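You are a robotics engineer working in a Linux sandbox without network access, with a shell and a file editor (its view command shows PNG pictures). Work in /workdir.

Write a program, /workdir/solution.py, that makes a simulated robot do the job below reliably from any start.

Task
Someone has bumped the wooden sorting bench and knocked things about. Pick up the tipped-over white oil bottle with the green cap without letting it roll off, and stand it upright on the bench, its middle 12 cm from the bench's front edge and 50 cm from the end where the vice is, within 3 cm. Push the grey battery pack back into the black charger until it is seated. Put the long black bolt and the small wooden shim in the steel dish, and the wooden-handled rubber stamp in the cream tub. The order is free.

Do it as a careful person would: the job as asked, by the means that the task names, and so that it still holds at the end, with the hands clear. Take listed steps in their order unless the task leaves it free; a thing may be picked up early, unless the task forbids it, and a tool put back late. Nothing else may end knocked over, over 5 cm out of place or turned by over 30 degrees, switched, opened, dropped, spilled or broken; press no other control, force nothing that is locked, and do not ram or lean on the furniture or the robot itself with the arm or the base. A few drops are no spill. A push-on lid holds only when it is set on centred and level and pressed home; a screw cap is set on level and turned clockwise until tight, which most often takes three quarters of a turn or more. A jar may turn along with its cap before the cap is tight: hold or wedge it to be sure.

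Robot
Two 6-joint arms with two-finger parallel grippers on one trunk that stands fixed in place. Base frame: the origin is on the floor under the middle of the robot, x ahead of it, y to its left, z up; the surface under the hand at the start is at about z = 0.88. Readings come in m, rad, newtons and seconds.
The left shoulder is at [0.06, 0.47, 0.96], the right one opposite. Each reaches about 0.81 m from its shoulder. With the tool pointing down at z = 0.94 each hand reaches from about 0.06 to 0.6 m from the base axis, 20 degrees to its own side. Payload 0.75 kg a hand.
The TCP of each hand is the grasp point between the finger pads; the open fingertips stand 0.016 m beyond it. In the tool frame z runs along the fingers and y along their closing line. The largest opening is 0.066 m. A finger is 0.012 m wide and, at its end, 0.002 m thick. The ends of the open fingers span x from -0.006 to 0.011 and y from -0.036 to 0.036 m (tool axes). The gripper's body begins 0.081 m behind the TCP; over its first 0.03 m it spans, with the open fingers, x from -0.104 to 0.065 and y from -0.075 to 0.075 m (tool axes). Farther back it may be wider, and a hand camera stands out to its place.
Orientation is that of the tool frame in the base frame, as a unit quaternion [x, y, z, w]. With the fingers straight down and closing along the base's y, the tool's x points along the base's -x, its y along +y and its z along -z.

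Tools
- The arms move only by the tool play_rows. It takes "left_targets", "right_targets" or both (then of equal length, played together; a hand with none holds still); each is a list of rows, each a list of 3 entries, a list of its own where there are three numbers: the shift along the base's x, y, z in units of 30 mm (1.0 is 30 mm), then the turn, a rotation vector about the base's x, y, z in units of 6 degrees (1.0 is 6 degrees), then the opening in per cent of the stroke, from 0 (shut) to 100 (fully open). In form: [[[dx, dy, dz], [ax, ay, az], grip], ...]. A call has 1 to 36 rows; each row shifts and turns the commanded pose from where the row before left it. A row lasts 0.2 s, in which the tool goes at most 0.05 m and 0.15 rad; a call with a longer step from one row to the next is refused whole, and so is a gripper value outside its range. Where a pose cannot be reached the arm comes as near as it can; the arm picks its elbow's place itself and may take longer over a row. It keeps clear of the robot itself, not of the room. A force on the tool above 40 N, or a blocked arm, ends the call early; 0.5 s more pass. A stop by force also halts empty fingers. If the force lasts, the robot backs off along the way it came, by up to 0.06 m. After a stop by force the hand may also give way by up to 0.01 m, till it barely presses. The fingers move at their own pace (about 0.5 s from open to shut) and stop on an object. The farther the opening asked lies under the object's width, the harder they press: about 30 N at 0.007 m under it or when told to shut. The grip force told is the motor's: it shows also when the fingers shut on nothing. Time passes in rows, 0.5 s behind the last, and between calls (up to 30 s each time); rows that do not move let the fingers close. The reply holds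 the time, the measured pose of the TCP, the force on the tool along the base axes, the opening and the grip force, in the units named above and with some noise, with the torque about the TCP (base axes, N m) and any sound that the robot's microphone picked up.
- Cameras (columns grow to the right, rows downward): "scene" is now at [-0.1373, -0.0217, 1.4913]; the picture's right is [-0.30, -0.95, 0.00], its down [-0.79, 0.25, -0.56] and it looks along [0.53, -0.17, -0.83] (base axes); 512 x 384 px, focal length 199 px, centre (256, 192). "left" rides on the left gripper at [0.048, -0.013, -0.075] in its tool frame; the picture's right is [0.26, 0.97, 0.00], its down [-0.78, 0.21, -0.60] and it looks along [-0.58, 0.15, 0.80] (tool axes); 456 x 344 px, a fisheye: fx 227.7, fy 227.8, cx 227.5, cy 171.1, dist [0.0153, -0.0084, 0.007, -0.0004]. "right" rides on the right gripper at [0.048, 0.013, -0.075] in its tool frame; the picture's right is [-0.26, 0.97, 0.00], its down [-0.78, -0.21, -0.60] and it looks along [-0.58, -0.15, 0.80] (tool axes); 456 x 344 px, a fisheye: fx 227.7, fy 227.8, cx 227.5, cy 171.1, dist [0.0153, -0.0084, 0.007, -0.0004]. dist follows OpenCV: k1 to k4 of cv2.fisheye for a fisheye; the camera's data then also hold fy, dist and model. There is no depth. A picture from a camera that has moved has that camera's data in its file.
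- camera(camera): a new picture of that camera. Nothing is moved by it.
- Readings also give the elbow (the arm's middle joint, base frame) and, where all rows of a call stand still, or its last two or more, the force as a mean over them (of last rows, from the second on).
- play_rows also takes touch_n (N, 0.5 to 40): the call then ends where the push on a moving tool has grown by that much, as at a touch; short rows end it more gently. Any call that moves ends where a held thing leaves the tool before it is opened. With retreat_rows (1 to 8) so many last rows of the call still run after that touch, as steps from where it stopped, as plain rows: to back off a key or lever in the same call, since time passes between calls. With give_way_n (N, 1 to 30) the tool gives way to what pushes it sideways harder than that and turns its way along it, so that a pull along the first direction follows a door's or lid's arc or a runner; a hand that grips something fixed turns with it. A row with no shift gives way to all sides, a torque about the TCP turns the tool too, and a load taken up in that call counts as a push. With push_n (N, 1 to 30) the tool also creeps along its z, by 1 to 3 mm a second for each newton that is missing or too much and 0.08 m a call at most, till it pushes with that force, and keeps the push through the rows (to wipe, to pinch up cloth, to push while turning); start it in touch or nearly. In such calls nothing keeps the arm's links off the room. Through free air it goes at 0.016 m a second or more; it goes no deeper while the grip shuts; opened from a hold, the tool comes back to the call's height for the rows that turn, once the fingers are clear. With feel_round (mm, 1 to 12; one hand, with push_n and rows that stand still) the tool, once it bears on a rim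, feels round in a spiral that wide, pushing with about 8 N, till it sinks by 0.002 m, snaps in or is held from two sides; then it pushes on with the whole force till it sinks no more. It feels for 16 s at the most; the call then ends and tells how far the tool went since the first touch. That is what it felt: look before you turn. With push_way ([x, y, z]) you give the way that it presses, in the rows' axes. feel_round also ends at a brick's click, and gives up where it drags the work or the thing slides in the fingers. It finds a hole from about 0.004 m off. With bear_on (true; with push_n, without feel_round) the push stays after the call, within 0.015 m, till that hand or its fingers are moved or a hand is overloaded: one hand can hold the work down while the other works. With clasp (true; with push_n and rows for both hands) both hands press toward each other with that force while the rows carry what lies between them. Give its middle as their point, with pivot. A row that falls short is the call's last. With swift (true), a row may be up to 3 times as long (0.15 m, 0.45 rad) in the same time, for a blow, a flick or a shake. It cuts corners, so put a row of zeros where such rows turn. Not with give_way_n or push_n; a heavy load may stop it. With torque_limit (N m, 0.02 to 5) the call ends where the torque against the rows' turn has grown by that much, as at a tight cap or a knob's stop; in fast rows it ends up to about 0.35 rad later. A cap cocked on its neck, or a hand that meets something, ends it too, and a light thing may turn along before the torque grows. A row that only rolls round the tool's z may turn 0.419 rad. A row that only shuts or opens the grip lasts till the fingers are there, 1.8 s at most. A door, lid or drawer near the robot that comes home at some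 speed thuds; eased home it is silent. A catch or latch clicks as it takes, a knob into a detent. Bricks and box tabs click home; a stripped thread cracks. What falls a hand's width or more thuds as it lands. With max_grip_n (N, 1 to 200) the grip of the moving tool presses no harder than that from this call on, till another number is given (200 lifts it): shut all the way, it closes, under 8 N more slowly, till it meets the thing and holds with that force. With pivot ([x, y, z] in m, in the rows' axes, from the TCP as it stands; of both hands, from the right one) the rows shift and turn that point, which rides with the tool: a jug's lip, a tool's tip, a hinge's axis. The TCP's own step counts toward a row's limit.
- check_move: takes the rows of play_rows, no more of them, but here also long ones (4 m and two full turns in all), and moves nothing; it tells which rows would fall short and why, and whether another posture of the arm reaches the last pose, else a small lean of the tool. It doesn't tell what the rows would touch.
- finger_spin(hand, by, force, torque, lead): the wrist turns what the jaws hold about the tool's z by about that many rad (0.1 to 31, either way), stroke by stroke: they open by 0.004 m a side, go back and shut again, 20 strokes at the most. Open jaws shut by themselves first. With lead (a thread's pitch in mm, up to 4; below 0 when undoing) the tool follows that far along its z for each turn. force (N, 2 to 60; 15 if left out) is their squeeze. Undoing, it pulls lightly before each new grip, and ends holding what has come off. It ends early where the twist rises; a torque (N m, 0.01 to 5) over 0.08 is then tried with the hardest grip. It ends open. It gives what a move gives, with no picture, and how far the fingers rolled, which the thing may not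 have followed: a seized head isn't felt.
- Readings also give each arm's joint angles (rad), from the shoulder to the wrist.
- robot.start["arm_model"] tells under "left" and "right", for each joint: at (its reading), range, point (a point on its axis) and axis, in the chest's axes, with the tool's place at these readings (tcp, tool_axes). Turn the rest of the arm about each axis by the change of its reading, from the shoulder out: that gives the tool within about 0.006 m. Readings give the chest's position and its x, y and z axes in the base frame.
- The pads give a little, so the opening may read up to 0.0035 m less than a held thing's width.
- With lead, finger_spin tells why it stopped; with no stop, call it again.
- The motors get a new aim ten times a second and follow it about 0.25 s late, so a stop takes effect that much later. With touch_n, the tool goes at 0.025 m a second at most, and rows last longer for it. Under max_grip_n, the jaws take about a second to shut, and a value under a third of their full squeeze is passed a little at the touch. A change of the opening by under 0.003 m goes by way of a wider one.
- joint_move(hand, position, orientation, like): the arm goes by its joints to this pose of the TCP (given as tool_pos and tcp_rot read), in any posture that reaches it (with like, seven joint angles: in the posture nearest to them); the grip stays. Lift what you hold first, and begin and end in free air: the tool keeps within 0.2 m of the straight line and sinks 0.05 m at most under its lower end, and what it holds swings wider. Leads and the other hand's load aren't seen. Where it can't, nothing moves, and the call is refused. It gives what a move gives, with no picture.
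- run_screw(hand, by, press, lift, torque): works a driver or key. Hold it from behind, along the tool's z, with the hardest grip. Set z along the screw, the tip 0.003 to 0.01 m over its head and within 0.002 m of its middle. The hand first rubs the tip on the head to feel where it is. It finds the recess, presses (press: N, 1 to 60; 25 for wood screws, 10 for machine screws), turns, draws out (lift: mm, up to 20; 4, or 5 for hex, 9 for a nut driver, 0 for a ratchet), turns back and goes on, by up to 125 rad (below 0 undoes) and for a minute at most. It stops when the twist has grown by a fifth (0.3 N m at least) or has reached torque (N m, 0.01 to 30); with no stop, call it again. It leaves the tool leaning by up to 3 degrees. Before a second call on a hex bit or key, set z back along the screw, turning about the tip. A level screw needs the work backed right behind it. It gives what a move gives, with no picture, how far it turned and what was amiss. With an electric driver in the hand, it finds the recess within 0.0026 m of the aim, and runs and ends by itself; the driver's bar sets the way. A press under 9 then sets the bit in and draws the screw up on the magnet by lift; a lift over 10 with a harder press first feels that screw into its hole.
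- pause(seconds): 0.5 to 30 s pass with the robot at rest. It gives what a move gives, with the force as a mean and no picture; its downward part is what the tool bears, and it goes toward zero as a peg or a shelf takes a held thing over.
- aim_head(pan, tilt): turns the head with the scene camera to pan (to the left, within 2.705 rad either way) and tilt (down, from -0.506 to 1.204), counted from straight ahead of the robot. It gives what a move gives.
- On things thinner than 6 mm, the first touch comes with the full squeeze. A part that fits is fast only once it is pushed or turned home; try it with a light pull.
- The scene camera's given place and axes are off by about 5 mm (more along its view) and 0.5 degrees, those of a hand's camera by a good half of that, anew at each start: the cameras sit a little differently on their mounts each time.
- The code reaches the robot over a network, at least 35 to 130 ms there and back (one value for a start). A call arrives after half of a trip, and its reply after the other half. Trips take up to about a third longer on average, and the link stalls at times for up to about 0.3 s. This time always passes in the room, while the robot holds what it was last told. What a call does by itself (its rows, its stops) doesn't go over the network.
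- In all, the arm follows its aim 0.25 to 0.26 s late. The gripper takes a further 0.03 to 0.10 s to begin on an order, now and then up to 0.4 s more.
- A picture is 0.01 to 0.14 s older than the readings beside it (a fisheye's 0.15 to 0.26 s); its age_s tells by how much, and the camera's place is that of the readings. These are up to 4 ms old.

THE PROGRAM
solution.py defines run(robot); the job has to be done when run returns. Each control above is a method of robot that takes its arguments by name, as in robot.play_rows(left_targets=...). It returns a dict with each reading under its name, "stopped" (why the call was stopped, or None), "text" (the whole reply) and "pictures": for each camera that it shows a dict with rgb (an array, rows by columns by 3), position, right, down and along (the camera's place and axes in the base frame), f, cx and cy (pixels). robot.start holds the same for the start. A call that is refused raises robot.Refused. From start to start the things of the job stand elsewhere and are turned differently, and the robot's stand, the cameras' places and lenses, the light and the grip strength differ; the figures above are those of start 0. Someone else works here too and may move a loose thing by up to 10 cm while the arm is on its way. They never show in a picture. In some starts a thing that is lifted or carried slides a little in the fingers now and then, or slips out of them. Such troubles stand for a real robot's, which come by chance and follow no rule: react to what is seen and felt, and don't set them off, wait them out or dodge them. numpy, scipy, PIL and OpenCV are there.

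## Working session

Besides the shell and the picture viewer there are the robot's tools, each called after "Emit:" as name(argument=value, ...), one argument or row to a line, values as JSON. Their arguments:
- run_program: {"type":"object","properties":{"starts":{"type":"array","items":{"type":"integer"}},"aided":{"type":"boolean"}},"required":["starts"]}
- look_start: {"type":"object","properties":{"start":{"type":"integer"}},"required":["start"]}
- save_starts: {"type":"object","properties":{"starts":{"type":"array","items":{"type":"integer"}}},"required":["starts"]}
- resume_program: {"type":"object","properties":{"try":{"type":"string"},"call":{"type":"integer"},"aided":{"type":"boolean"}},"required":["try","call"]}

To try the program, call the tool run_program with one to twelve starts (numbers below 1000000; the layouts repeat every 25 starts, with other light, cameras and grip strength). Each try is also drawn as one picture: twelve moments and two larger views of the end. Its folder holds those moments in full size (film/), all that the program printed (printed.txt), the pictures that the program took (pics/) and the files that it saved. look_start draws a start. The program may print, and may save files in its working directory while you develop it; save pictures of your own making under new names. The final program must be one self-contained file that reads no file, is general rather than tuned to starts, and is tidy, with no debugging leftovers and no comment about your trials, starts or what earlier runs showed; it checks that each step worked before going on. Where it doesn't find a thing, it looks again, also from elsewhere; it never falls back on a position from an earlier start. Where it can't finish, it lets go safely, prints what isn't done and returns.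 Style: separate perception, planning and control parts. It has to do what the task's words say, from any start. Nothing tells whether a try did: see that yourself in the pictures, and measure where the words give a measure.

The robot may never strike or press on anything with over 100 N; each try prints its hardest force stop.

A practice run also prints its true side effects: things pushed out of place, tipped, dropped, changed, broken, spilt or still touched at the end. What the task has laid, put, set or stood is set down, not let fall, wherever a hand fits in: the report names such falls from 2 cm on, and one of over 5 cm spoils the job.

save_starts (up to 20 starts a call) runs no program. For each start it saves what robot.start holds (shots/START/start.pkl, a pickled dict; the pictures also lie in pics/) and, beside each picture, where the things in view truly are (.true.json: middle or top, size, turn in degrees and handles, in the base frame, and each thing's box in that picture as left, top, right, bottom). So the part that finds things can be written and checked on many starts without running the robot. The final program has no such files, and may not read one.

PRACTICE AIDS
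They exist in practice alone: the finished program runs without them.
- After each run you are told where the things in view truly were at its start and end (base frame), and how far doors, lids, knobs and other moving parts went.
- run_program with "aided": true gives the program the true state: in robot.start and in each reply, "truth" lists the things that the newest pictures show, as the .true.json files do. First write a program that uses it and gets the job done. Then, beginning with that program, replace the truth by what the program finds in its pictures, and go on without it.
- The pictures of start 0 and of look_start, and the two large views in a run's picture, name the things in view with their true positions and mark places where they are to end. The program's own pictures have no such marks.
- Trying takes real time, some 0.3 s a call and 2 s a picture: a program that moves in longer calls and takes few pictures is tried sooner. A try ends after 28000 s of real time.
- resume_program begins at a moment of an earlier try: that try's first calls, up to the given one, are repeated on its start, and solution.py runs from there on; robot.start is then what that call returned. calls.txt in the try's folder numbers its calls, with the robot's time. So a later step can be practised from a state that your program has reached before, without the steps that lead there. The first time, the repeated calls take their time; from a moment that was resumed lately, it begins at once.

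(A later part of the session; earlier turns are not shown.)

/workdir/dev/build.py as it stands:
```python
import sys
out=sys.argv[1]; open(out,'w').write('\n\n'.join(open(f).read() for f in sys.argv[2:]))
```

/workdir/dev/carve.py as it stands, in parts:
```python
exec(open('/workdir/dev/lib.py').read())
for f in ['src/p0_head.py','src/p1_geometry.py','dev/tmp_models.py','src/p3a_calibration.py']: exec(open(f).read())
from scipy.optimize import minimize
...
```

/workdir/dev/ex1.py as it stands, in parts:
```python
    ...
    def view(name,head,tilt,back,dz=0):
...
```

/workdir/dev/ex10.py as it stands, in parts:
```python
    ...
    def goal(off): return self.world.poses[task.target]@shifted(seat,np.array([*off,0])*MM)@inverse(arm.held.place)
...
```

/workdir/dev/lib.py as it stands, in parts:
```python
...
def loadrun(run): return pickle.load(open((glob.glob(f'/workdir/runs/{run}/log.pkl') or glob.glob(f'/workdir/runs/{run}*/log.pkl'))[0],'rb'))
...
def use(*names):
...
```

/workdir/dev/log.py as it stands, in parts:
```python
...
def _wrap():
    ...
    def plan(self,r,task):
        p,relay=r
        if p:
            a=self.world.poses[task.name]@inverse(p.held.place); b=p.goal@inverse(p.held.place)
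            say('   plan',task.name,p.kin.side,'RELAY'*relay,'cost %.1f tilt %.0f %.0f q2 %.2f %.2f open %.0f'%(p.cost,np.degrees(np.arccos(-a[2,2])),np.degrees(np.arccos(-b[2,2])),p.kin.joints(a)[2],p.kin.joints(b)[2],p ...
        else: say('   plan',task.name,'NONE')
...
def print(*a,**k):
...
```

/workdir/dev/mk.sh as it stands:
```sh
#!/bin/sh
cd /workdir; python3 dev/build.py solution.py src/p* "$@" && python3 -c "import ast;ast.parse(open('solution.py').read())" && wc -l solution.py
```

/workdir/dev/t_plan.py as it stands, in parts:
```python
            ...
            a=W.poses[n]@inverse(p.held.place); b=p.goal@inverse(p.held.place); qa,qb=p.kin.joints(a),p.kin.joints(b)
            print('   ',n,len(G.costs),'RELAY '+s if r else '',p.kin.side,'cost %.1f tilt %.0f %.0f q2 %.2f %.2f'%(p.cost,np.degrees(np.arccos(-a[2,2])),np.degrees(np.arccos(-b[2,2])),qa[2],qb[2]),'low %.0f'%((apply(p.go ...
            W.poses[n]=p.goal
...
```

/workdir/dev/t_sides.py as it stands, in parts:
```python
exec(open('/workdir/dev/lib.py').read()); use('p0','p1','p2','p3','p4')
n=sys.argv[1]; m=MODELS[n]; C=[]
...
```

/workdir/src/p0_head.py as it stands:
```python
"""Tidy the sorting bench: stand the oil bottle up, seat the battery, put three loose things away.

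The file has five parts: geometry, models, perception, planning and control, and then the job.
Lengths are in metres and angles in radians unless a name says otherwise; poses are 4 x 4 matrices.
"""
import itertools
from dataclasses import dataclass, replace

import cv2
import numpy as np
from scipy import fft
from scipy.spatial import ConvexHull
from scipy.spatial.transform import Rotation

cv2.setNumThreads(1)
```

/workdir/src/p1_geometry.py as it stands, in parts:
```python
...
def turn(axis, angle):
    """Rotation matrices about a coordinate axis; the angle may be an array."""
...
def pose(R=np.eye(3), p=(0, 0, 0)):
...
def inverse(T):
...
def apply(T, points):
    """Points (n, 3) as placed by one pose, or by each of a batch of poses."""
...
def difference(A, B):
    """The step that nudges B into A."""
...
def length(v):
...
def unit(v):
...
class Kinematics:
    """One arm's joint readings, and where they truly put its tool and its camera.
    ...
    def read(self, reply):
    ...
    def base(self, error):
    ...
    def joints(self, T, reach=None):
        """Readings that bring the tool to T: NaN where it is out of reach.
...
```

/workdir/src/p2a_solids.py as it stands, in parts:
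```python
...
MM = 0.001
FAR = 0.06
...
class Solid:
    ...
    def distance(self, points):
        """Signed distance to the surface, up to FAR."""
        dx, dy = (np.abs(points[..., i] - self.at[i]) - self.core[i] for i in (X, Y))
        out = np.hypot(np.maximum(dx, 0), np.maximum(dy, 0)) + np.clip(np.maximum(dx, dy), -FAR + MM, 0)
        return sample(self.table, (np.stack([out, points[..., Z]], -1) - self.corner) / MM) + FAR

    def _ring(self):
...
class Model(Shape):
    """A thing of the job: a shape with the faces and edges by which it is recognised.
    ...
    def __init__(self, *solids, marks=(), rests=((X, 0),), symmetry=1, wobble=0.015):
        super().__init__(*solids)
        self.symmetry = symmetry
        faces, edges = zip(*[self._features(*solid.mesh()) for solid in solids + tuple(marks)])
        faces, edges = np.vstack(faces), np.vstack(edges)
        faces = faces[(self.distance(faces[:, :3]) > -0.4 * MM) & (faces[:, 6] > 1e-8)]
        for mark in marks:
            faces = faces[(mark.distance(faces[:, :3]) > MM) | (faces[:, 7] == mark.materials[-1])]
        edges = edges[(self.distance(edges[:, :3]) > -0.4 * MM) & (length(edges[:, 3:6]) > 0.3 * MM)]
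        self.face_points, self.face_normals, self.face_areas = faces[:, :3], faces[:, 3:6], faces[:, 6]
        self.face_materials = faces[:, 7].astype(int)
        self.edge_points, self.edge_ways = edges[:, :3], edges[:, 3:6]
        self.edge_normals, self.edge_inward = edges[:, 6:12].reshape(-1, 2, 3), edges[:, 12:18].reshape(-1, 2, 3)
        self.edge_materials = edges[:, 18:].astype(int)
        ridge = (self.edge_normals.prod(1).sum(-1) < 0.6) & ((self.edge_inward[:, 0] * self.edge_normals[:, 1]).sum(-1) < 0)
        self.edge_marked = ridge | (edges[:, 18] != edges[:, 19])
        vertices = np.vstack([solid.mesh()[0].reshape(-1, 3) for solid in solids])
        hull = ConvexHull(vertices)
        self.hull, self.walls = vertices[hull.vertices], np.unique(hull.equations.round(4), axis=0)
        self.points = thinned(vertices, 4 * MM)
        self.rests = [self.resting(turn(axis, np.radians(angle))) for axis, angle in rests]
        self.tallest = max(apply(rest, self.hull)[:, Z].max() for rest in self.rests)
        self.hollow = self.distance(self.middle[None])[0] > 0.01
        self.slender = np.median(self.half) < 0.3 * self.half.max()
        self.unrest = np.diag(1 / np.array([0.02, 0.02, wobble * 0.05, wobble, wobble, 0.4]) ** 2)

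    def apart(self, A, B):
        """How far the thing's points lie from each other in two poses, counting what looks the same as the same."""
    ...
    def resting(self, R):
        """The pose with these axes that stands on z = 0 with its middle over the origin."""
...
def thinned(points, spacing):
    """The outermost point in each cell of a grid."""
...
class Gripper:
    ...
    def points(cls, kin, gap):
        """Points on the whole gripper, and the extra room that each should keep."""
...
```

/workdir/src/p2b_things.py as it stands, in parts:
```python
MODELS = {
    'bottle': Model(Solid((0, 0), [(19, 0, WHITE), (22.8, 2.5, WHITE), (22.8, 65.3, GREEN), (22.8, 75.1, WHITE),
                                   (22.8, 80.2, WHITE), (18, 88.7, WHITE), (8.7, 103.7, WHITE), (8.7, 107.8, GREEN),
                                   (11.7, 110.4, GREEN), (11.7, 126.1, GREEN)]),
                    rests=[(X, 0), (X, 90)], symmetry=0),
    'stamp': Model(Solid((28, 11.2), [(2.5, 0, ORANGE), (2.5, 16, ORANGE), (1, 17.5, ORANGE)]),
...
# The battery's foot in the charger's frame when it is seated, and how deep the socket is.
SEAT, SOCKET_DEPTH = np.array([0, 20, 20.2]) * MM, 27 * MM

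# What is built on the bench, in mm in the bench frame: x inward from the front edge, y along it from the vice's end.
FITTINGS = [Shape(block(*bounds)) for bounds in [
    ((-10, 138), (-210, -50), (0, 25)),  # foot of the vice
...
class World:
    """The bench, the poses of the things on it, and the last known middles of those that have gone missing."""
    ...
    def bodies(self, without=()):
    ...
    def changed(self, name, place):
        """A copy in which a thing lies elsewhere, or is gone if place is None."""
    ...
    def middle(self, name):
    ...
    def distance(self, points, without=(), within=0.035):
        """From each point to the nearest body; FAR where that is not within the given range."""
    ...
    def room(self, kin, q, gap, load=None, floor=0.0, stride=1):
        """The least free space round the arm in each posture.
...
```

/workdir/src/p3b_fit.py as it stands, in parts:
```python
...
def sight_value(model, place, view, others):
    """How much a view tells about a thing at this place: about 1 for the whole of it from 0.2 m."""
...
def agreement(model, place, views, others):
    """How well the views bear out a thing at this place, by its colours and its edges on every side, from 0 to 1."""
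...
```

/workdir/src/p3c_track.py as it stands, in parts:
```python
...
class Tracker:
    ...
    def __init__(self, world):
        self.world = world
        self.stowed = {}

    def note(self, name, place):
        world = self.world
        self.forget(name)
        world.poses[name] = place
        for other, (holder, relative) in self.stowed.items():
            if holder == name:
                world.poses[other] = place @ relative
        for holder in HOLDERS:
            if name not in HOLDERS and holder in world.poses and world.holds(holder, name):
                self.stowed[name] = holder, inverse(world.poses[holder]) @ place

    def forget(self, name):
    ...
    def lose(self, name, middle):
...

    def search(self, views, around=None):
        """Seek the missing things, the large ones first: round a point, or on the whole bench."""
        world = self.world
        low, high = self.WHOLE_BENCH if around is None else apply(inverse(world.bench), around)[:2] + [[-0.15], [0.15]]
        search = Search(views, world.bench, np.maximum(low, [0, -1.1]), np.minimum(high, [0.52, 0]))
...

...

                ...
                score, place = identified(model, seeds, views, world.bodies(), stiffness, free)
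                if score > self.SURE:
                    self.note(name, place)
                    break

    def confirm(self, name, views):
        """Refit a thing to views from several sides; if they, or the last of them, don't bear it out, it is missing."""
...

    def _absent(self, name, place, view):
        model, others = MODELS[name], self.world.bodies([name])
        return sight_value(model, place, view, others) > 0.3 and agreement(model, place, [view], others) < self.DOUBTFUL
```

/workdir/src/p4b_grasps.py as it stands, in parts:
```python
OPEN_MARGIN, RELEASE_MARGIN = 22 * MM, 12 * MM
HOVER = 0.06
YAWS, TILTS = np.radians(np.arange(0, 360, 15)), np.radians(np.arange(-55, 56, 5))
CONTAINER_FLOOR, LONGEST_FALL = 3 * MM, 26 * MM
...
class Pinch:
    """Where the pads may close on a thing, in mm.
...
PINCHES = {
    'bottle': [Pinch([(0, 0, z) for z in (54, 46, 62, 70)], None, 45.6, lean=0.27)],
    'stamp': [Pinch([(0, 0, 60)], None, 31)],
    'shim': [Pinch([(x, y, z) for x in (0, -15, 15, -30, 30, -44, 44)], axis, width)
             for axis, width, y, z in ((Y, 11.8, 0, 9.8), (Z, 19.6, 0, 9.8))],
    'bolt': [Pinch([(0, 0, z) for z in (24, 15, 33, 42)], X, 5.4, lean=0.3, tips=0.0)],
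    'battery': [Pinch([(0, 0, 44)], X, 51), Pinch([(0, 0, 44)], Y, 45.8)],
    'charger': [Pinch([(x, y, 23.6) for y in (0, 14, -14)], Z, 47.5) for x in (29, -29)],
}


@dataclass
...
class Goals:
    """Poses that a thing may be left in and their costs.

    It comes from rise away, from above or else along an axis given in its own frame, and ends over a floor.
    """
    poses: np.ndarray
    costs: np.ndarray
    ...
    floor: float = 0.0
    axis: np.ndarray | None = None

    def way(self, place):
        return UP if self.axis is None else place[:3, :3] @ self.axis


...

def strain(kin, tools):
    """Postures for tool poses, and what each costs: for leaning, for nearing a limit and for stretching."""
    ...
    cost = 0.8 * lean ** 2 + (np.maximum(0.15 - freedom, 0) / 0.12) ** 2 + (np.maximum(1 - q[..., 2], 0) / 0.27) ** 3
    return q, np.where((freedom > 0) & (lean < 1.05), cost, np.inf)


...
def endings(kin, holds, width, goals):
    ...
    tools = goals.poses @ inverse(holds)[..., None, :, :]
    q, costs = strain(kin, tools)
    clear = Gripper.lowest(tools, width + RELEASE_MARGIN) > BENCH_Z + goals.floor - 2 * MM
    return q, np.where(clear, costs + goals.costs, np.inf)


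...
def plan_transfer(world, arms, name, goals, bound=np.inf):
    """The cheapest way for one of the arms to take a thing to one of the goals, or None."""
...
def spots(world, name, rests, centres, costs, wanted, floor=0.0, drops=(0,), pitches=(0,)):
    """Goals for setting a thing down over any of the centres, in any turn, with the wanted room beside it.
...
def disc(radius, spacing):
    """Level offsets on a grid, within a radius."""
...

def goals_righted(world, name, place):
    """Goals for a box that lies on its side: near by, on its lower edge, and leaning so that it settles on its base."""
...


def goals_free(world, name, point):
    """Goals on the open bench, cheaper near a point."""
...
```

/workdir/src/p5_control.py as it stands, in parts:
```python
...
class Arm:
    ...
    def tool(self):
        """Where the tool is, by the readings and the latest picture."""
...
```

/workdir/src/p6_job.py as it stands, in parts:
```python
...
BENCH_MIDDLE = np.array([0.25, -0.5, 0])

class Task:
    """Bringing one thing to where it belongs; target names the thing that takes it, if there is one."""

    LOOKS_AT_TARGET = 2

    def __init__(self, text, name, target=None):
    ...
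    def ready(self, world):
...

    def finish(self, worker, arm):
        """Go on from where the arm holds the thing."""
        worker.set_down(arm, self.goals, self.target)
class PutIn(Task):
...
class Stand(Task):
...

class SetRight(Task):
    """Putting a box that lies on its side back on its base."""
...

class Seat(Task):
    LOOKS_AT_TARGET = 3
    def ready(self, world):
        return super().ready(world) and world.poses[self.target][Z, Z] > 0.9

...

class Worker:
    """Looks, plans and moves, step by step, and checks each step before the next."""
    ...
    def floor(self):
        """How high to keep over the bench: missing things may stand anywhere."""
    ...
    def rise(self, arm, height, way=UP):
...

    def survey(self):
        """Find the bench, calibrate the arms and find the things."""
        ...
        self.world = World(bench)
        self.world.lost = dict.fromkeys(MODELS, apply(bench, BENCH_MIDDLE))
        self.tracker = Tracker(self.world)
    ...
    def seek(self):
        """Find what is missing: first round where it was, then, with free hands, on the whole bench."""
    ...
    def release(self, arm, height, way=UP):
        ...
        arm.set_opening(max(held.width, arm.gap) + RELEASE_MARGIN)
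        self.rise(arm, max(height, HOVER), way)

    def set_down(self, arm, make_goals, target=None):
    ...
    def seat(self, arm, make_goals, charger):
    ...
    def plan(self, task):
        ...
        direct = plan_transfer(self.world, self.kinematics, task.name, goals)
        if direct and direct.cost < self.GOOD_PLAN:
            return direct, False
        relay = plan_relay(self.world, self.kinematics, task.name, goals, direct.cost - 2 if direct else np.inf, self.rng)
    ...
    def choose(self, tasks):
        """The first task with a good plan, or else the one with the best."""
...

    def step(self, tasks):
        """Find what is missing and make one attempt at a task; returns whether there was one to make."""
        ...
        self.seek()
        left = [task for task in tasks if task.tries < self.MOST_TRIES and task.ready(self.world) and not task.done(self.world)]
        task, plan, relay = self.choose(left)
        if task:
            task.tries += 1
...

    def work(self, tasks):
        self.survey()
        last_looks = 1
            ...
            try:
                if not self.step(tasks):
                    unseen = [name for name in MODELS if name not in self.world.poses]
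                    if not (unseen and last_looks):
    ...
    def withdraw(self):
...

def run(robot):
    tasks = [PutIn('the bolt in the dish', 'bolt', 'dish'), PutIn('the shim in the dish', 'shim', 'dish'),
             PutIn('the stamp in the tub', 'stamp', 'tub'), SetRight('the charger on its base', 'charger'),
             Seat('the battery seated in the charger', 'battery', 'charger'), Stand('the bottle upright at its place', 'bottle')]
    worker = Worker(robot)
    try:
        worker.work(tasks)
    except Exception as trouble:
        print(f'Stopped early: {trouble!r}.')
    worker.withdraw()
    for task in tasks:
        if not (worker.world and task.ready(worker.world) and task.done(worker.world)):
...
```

View /workdir/tmp/s.png

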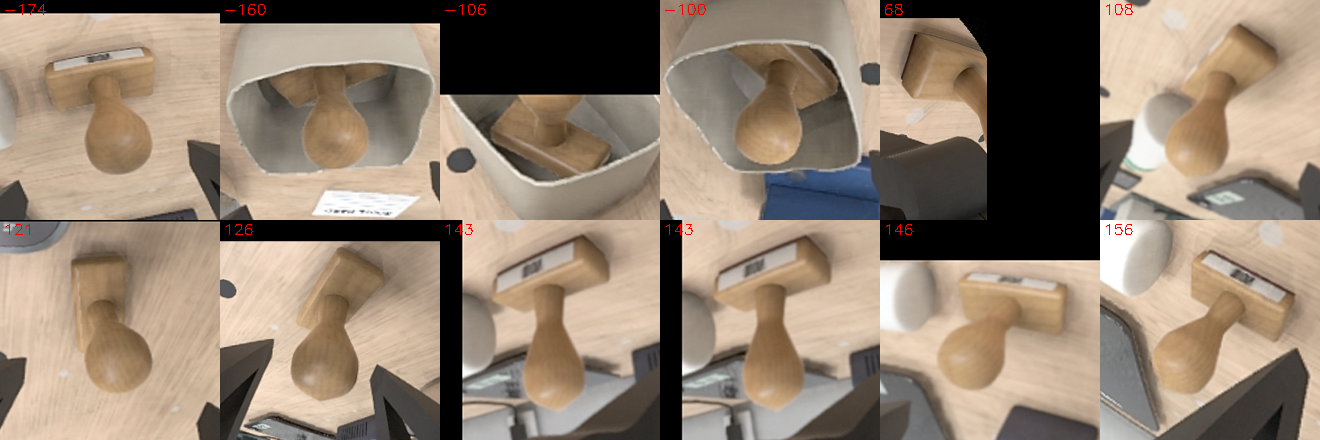

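```bash
cd /workdir; python3 - <<'E'
def edit(p,*pairs):
    s=open(p).read()
    for a,b in pairs:
        assert s.count(a)==1,(p,a,s.count(a)); s=s.replace(a,b)
    open(p,'w').write(s)
def between(p,a,b):
    s=open(p).read(); i=s.index(a); return s[i:s.index(b,i)] if b else s[i:]
edit('src/p0_head.py',("import itertools\n","import itertools\nfrom collections import Counter\nfrom copy import copy\n"))
edit('src/p2a_solids.py',
("np.stack([out, points[..., Z]], -1) - self.corner) / MM) + FAR\n","""np.stack([out, points[..., Z] - self.at[Z]], -1) - self.corner) / MM) + FAR

    def moved(self, shift):
        twin = copy(self)
        twin.at = self.at + shift
        return twin
"""),
("        self.symmetry = symmetry\n","        self.marks, self.symmetry = marks, symmetry\n"))
edit('src/p2b_things.py',
("""SEAT, SOCKET_DEPTH = np.array([0, 20, 20.2]) * MM, 27 * MM
""","""SEAT, SOCKET_DEPTH = np.array([0, 20, 20.2]) * MM, 27 * MM
MODELS['loaded charger'] = Model(*MODELS['charger'].solids, *[solid.moved(SEAT) for solid in MODELS['battery'].solids],
                                 marks=MODELS['charger'].marks[:1], rests=[(X, 0), (Y, 91), (Y, -91)], wobble=0.08)
"""))
edit('src/p3c_track.py',
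("        self.stowed = {}\n","        self.stowed, self.last_seen, self.false_alarms = {}, {}, Counter()\n"),
("""        world.poses[name] = place
        for other,""","""        world.poses[name] = self.last_seen[name] = place
        for other,"""),
("""                if score > self.SURE:
                    self.note(name, place)
                    break
""","""                if score > self.SURE:
                    self.false_alarms[name] += name in self.last_seen and model.apart(place, self.last_seen[name]) < 6 * MM
                    self.note(name, place)
                    break
"""),
("""    def search(self""","""    def join(self, whole, base, part):
        \"\"\"From now on, take two things as one.\"\"\"
        place = self.world.poses[base]
        self.forget(base), self.forget(part)
        self.note(whole, place)

    def search(self"""),
(between('src/p3c_track.py','    def _absent',None),'''    def _absent(self, name, place, view):
        """Whether a view that should show a thing well does not; each false alarm makes this slower to say so."""
        model, others = MODELS[name], self.world.bodies([name])
        steep = unit(view.position - apply(place, model.middle))[Z] > 0.35
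        return steep and sight_value(model, place, view, others) > 0.3 and \\
            agreement(model, place, [view], others) < self.DOUBTFUL * 0.6 ** self.false_alarms[name]
'''))
edit('src/p4b_grasps.py',
("""for y in (0, 14, -14)], Z, 47.5) for x in (29, -29)],
}
""","""for y in (0, 14, -14)], Z, 47.5) for x in (29, -29)],
}
PINCHES['loaded charger'] = PINCHES['charger'] + [Pinch([SEAT / MM + (0, 0, 44)], Y, 45.8, lean=0.3)]
"""),
(between('src/p4b_grasps.py','def goals_righted','def goals_free'),'''def goals_leaning(world, name, place, rest, radius, most_turn, leans):
    """Goals near the place where a box lay on its side, turned from a rest about the lower edge of its base."""
    model, offsets = MODELS[name], disc(radius, radius / 8)
    level = spots(world, name, [rest], apply(place, model.middle) + offsets, 4 * (length(offsets) / radius) ** 2, 0.008)
    turned = np.arccos(np.clip(level.poses[:, :3, Y] @ place[:3, Y], -1, 1)) / most_turn
    side, leans = np.sign(place[Z, X]), np.radians(leans)
    edge = pose(p=[-side * model.half[X], 0, 0])
    poses = level.poses[turned < 1, None] @ edge @ pose(turn(Y, -side * leans)) @ inverse(edge)
    costs = (level.costs + 4 * turned ** 2)[turned < 1, None] + 2 * np.abs(leans - leans[0])
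    clear = world.distance(apply(poses, thinned(model.points, 8 * MM)), [name]).min(-1) > 3 * MM
    return Goals(poses[clear], costs[clear], 0.03)


def goals_righted(world, name, place):
    """Goals from which a box that lay on its side settles on its base, while the fingers slip off its upper side."""
    goals = goals_leaning(world, name, place, MODELS[name].rests[0], 0.08, 1.2, [30, 36, 42])
    return replace(goals, rise=0.04, axis=np.array([np.sign(place[Z, X]), 0, 0]))


def goals_laid_back(world, name, place):
    return goals_leaning(world, name, place, MODELS[name].resting(place[:3, :3]), 0.032, 0.4, [0, -8, -16])


'''))
p='src/p6_job.py'
edit(p,
("""    def finish(self, worker, arm):
        \"\"\"Go on""","""    def complete(self, world):
        return self.ready(world) and self.done(world)

    def finish(self, worker, arm):
        \"\"\"Go on"""),
(between(p,'class SetRight','class Seat'),'''class Roll(Task):
    """Rolling a box over that was found lying on its side at place. It settles by itself, so it is sought afresh."""

    def __init__(self, text, name, place):
        super().__init__(text, name)
        self.place = place

    def finish(self, worker, arm):
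        super().finish(worker, arm)
        worker.tracker.lose(self.name, worker.world.middle(self.name))
        worker.seek()


class SetRight(Roll):
    def goals(self, world):
        return goals_righted(world, self.name, self.place)

    def done(self, world):
        return upright(world, self.name)


class LayBack(Roll):
    def goals(self, world):
        return goals_laid_back(world, self.name, self.place)

    def done(self, world):
        off = difference(world.poses[self.name], self.place)
        return length(off[:3]) < 0.04 and length(off[3:]) < 0.42


'''),
("world.poses[self.target][Z, Z] > 0.9","upright(world, self.target)"),
("""class Task:""",'''def upright(world, name):
    """Whether a box is on its base, if perhaps propped up by its cord."""
    return world.poses[name][Z, Z] > 0.8


class Task:'''),
("class Worker:",'''class Agenda:
    """The tasks of the job. A charger that is found on its side is set on its base for the battery, and then laid back."""

    def __init__(self):
        self.seat, self.righting = Seat('the battery seated in the charger', 'battery', 'charger'), None
        self.tasks = [PutIn('the bolt in the dish', 'bolt', 'dish'), PutIn('the shim in the dish', 'shim', 'dish'),
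                      PutIn('the stamp in the tub', 'stamp', 'tub'), self.seat,
                      Stand('the bottle upright at its place', 'bottle')]

    def things(self):
        return list(dict.fromkeys(name for task in self.tasks for name in (task.name, task.target) if name))

    def revise(self, tracker):
        world = tracker.world
        if self.righting is None and 'charger' in world.poses and not upright(world, 'charger'):
            self.righting = SetRight('the charger on its base', 'charger', world.poses['charger'])
            self.tasks.append(self.righting)
        if self.righting and self.seat.complete(world):
            tracker.join('loaded charger', 'charger', 'battery')
            self.tasks = [task for task in self.tasks if task not in (self.seat, self.righting)]
            self.tasks.append(LayBack('the charger laid back as it was found', 'loaded charger', self.righting.place))


class Worker:'''),
("    def survey(self):","    def survey(self, names):"),
("dict.fromkeys(MODELS, apply(bench, BENCH_MIDDLE))","dict.fromkeys(names, apply(bench, BENCH_MIDDLE))"),
("    def step(self, tasks):","    def step(self, agenda):"),
("""        left = [task for task in tasks if task.tries < self.MOST_TRIES and task.ready(self.world) and not task.done(self.world)]
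        task, plan, relay = self.choose(left)
""","""        agenda.revise(self.tracker)
        left = [task for task in agenda.tasks if task.ready(self.world) and not task.done(self.world)]
        task, plan, relay = self.choose([task for task in left if task.tries < self.MOST_TRIES])
"""),
("""    def work(self, tasks):
        self.survey()""","""    def work(self, agenda):
        self.survey(agenda.things())"""),
("self.step(tasks)","self.step(agenda)"),
("for name in MODELS if name not in self.world.poses]","for name in agenda.things() if name not in self.world.poses]"),
(between(p,'def run(robot)',None),'''def run(robot):
    worker, agenda = Worker(robot), Agenda()
    try:
        worker.work(agenda)
    except Exception as trouble:
        print(f'Stopped early: {trouble!r}.')
    worker.withdraw()
    for task in agenda.tasks:
        if not (worker.world and task.complete(worker.world)):
            print(f'Not done: {task.text}.')
'''))
E
cat > dev/t_right.py <<'E'
exec(open('/workdir/dev/lib.py').read()); use('p0','p1','p2','p3','p4')
def show(W,K,n,G):
    t=time.time(); p=plan_transfer(W,K.values(),n,G)
    if p is None: print('   ',n,'NONE',len(G.costs)); return
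    a=W.poses[n]@inverse(p.held.place); b=p.goal@inverse(p.held.place); qa,qb=p.kin.joints(a),p.kin.joints(b)
    print('   ',n,len(G.costs),p.kin.side,'cost %.1f tilt %.0f %.0f q2 %.2f %.2f'%(p.cost,np.degrees(np.arccos(-a[2,2])),np.degrees(np.arccos(-b[2,2])),qa[2],qb[2]),'low %.0f'%((apply(p.goal,MODELS[n].hull)[:,2].min()-.88)*1e3),'room %.0f %.0f'%(1e3*W.room(p.kin,qa,p.opening,floor=-.06)[0],1e3*W.changed(n,None).room(p.kin,qb,p.held.width+.012,floor=-.06)[0]),'t %.1f'%(time.time()-t),'off',difference(p.goal,T0)*1e3,'pinch',inverse(p.held.place)[:3,3]*1e3,flush=True)
for run in sys.argv[1:]:
    D=loadrun(run); K={h:Kinematics(h,D['start']) for h in ('right','left')}
    for l in D['log']:
        if l['kind']=='pic': K[l['side']].error=l['error']
    P=[l for l in D['log'] if l['kind']=='pic' and 'charger' in l.get('poses',{})]
    W=World(D['bench']); W.poses=dict(D['poses']); T1=W.poses['charger']; T0=[l['poses']['charger'] for l in P if abs(l['poses']['charger'][2,2])<.3][-1]; print(run,T1[2,2])
    W.poses.pop('battery'); W.poses['charger']=T0; show(W,K,'charger',goals_righted(W,'charger',T0))
    del W.poses['charger']; n='loaded charger'; W.poses[n]=T1; show(W,K,n,goals_laid_back(W,n,T0))
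E
python3 dev/t_right.py 015_start4 015_start10
```

```text
015_start4 0.8890363446646259
    charger 343 right cost 3.0 tilt 30 59 q2 1.03 0.92 low 1 room 9 26 t 0.0 off [ -20.86   11.54  -13.46 -919.98  236.93  435.59] pinch [32.77  5.55 23.6 ]
    loaded charger NONE 91
015_start10 0.9256079586083455
    charger 869 right cost 3.1 tilt 40 59 q2 0.98 0.95 low 1 room 9 28 t 0.1 off [ -11.66   -0.61  -13.27 -826.    224.92  482.42] pinch [31.71 20.14 23.6 ]
    loaded charger NONE 397
```

```bash
cd /workdir; cat > dev/ed.py <<'E'
def edit(p,*pairs):
    s=open(p).read()
    for a,b in pairs:
        assert s.count(a)==1,(p,a,s.count(a)); s=s.replace(a,b)
    open(p,'w').write(s)
def between(p,a,b):
    s=open(p).read(); i=s.index(a); return s[i:s.index(b,i)] if b else s[i:]
E
python3 - <<'E'
exec(open('dev/ed.py').read())
p='src/p4b_grasps.py'
edit(p,
("Pinch([SEAT / MM + (0, 0, 44)], Y, 45.8, lean=0.3)","Pinch([SEAT / MM + (0, 0, 44)], X, 51, lean=0.6)"),
("""and ends over a floor.
""","""and ends over a floor.
    The fingers may then lean by most_lean.
"""),
("    axis: np.ndarray | None = None\n","    axis: np.ndarray | None = None\n    most_lean: float = MOST_LEAN\n"),
("HOVER = 0.06\n","HOVER, MOST_LEAN = 0.06, 1.05\n"),
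("def strain(kin, tools):","def strain(kin, tools, most_lean=MOST_LEAN):"),("(lean < 1.05)","(lean < most_lean)"),
("    q, costs = strain(kin, tools)\n","    q, costs = strain(kin, tools, goals.most_lean)\n"),
("    return Goals(poses[clear], costs[clear], 0.03)\n","    return Goals(poses[clear], costs[clear], 0.03, most_lean=1.35)\n"),
(between(p,'def goals_righted','def goals_free'),'''def goals_righted(world, name, place):
    return goals_leaning(world, name, place, MODELS[name].rests[0], 0.08, 1.2, [30, 36, 42])


def goals_laid_back(world, name, place):
    return goals_leaning(world, name, place, MODELS[name].resting(place[:3, :3]), 0.032, 0.4, [0, -12, -22, -28])


'''),
('''"""Goals near the place where a box lay on its side, turned from a rest about the lower edge of its base."""''','''"""Goals from which a box settles into a rest, near where it lay on its side: leaning on one edge of its base."""'''))
edit('src/p6_job.py',
("""        self.rise(arm, max(height, HOVER), way)
""","""        if abs(arm.tool[Z, Y]) > 0.7:  # one finger is under the thing
            self.rise(arm, 0.04, -arm.tool[:3, Z])
        self.rise(arm, max(height, HOVER), way)
"""))
E
python3 dev/t_right.py 015_start4 015_start10
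```

```text
015_start4 0.8890363446646259
    charger 343 right cost 2.9 tilt 45 65 q2 1.30 0.89 low 1 room 9 15 t 0.1 off [ -12.8    11.8   -13.46 -875.05  352.52  193.66] pinch [31.21  6.34 23.6 ]
    loaded charger 93 right cost 11.7 tilt 31 63 q2 0.93 1.63 low 1 room 6 6 t 0.1 off [   0.54   44.35   -1.17 -433.89  224.77   -6.51] pinch [ 0.   18.69 70.78]
015_start10 0.9256079586083455
    charger 869 right cost 3.0 tilt 40 63 q2 0.98 0.97 low 1 room 9 18 t 0.0 off [ -21.66    1.98  -16.47 -928.18  251.81  473.67] pinch [31.71 20.14 23.6 ]
    loaded charger 524 right cost 8.6 tilt 27 64 q2 0.75 1.52 low 1 room 6 4 t 0.2 off [  13.16   32.06   -3.92 -424.86  241.46   -3.28] pinch [ 0.   24.48 69.19]
```

```bash
cd /workdir; python3 - <<'E'
exec(open('dev/ed.py').read())
edit('src/p6_job.py',
("    LOOKS_AT_TARGET = 2\n","    LOOKS_AT_TARGET, MAY_RELAY = 2, True\n"),
("""so it is sought afresh.\"\"\"

""","""so it is sought afresh.\"\"\"

    MAY_RELAY = False

"""),
("        if direct and direct.cost < self.GOOD_PLAN:\n","        if direct and direct.cost < self.GOOD_PLAN or not task.MAY_RELAY:\n"))
E
dev/mk.sh dev/log.py
```

```text
2404 solution.py
```

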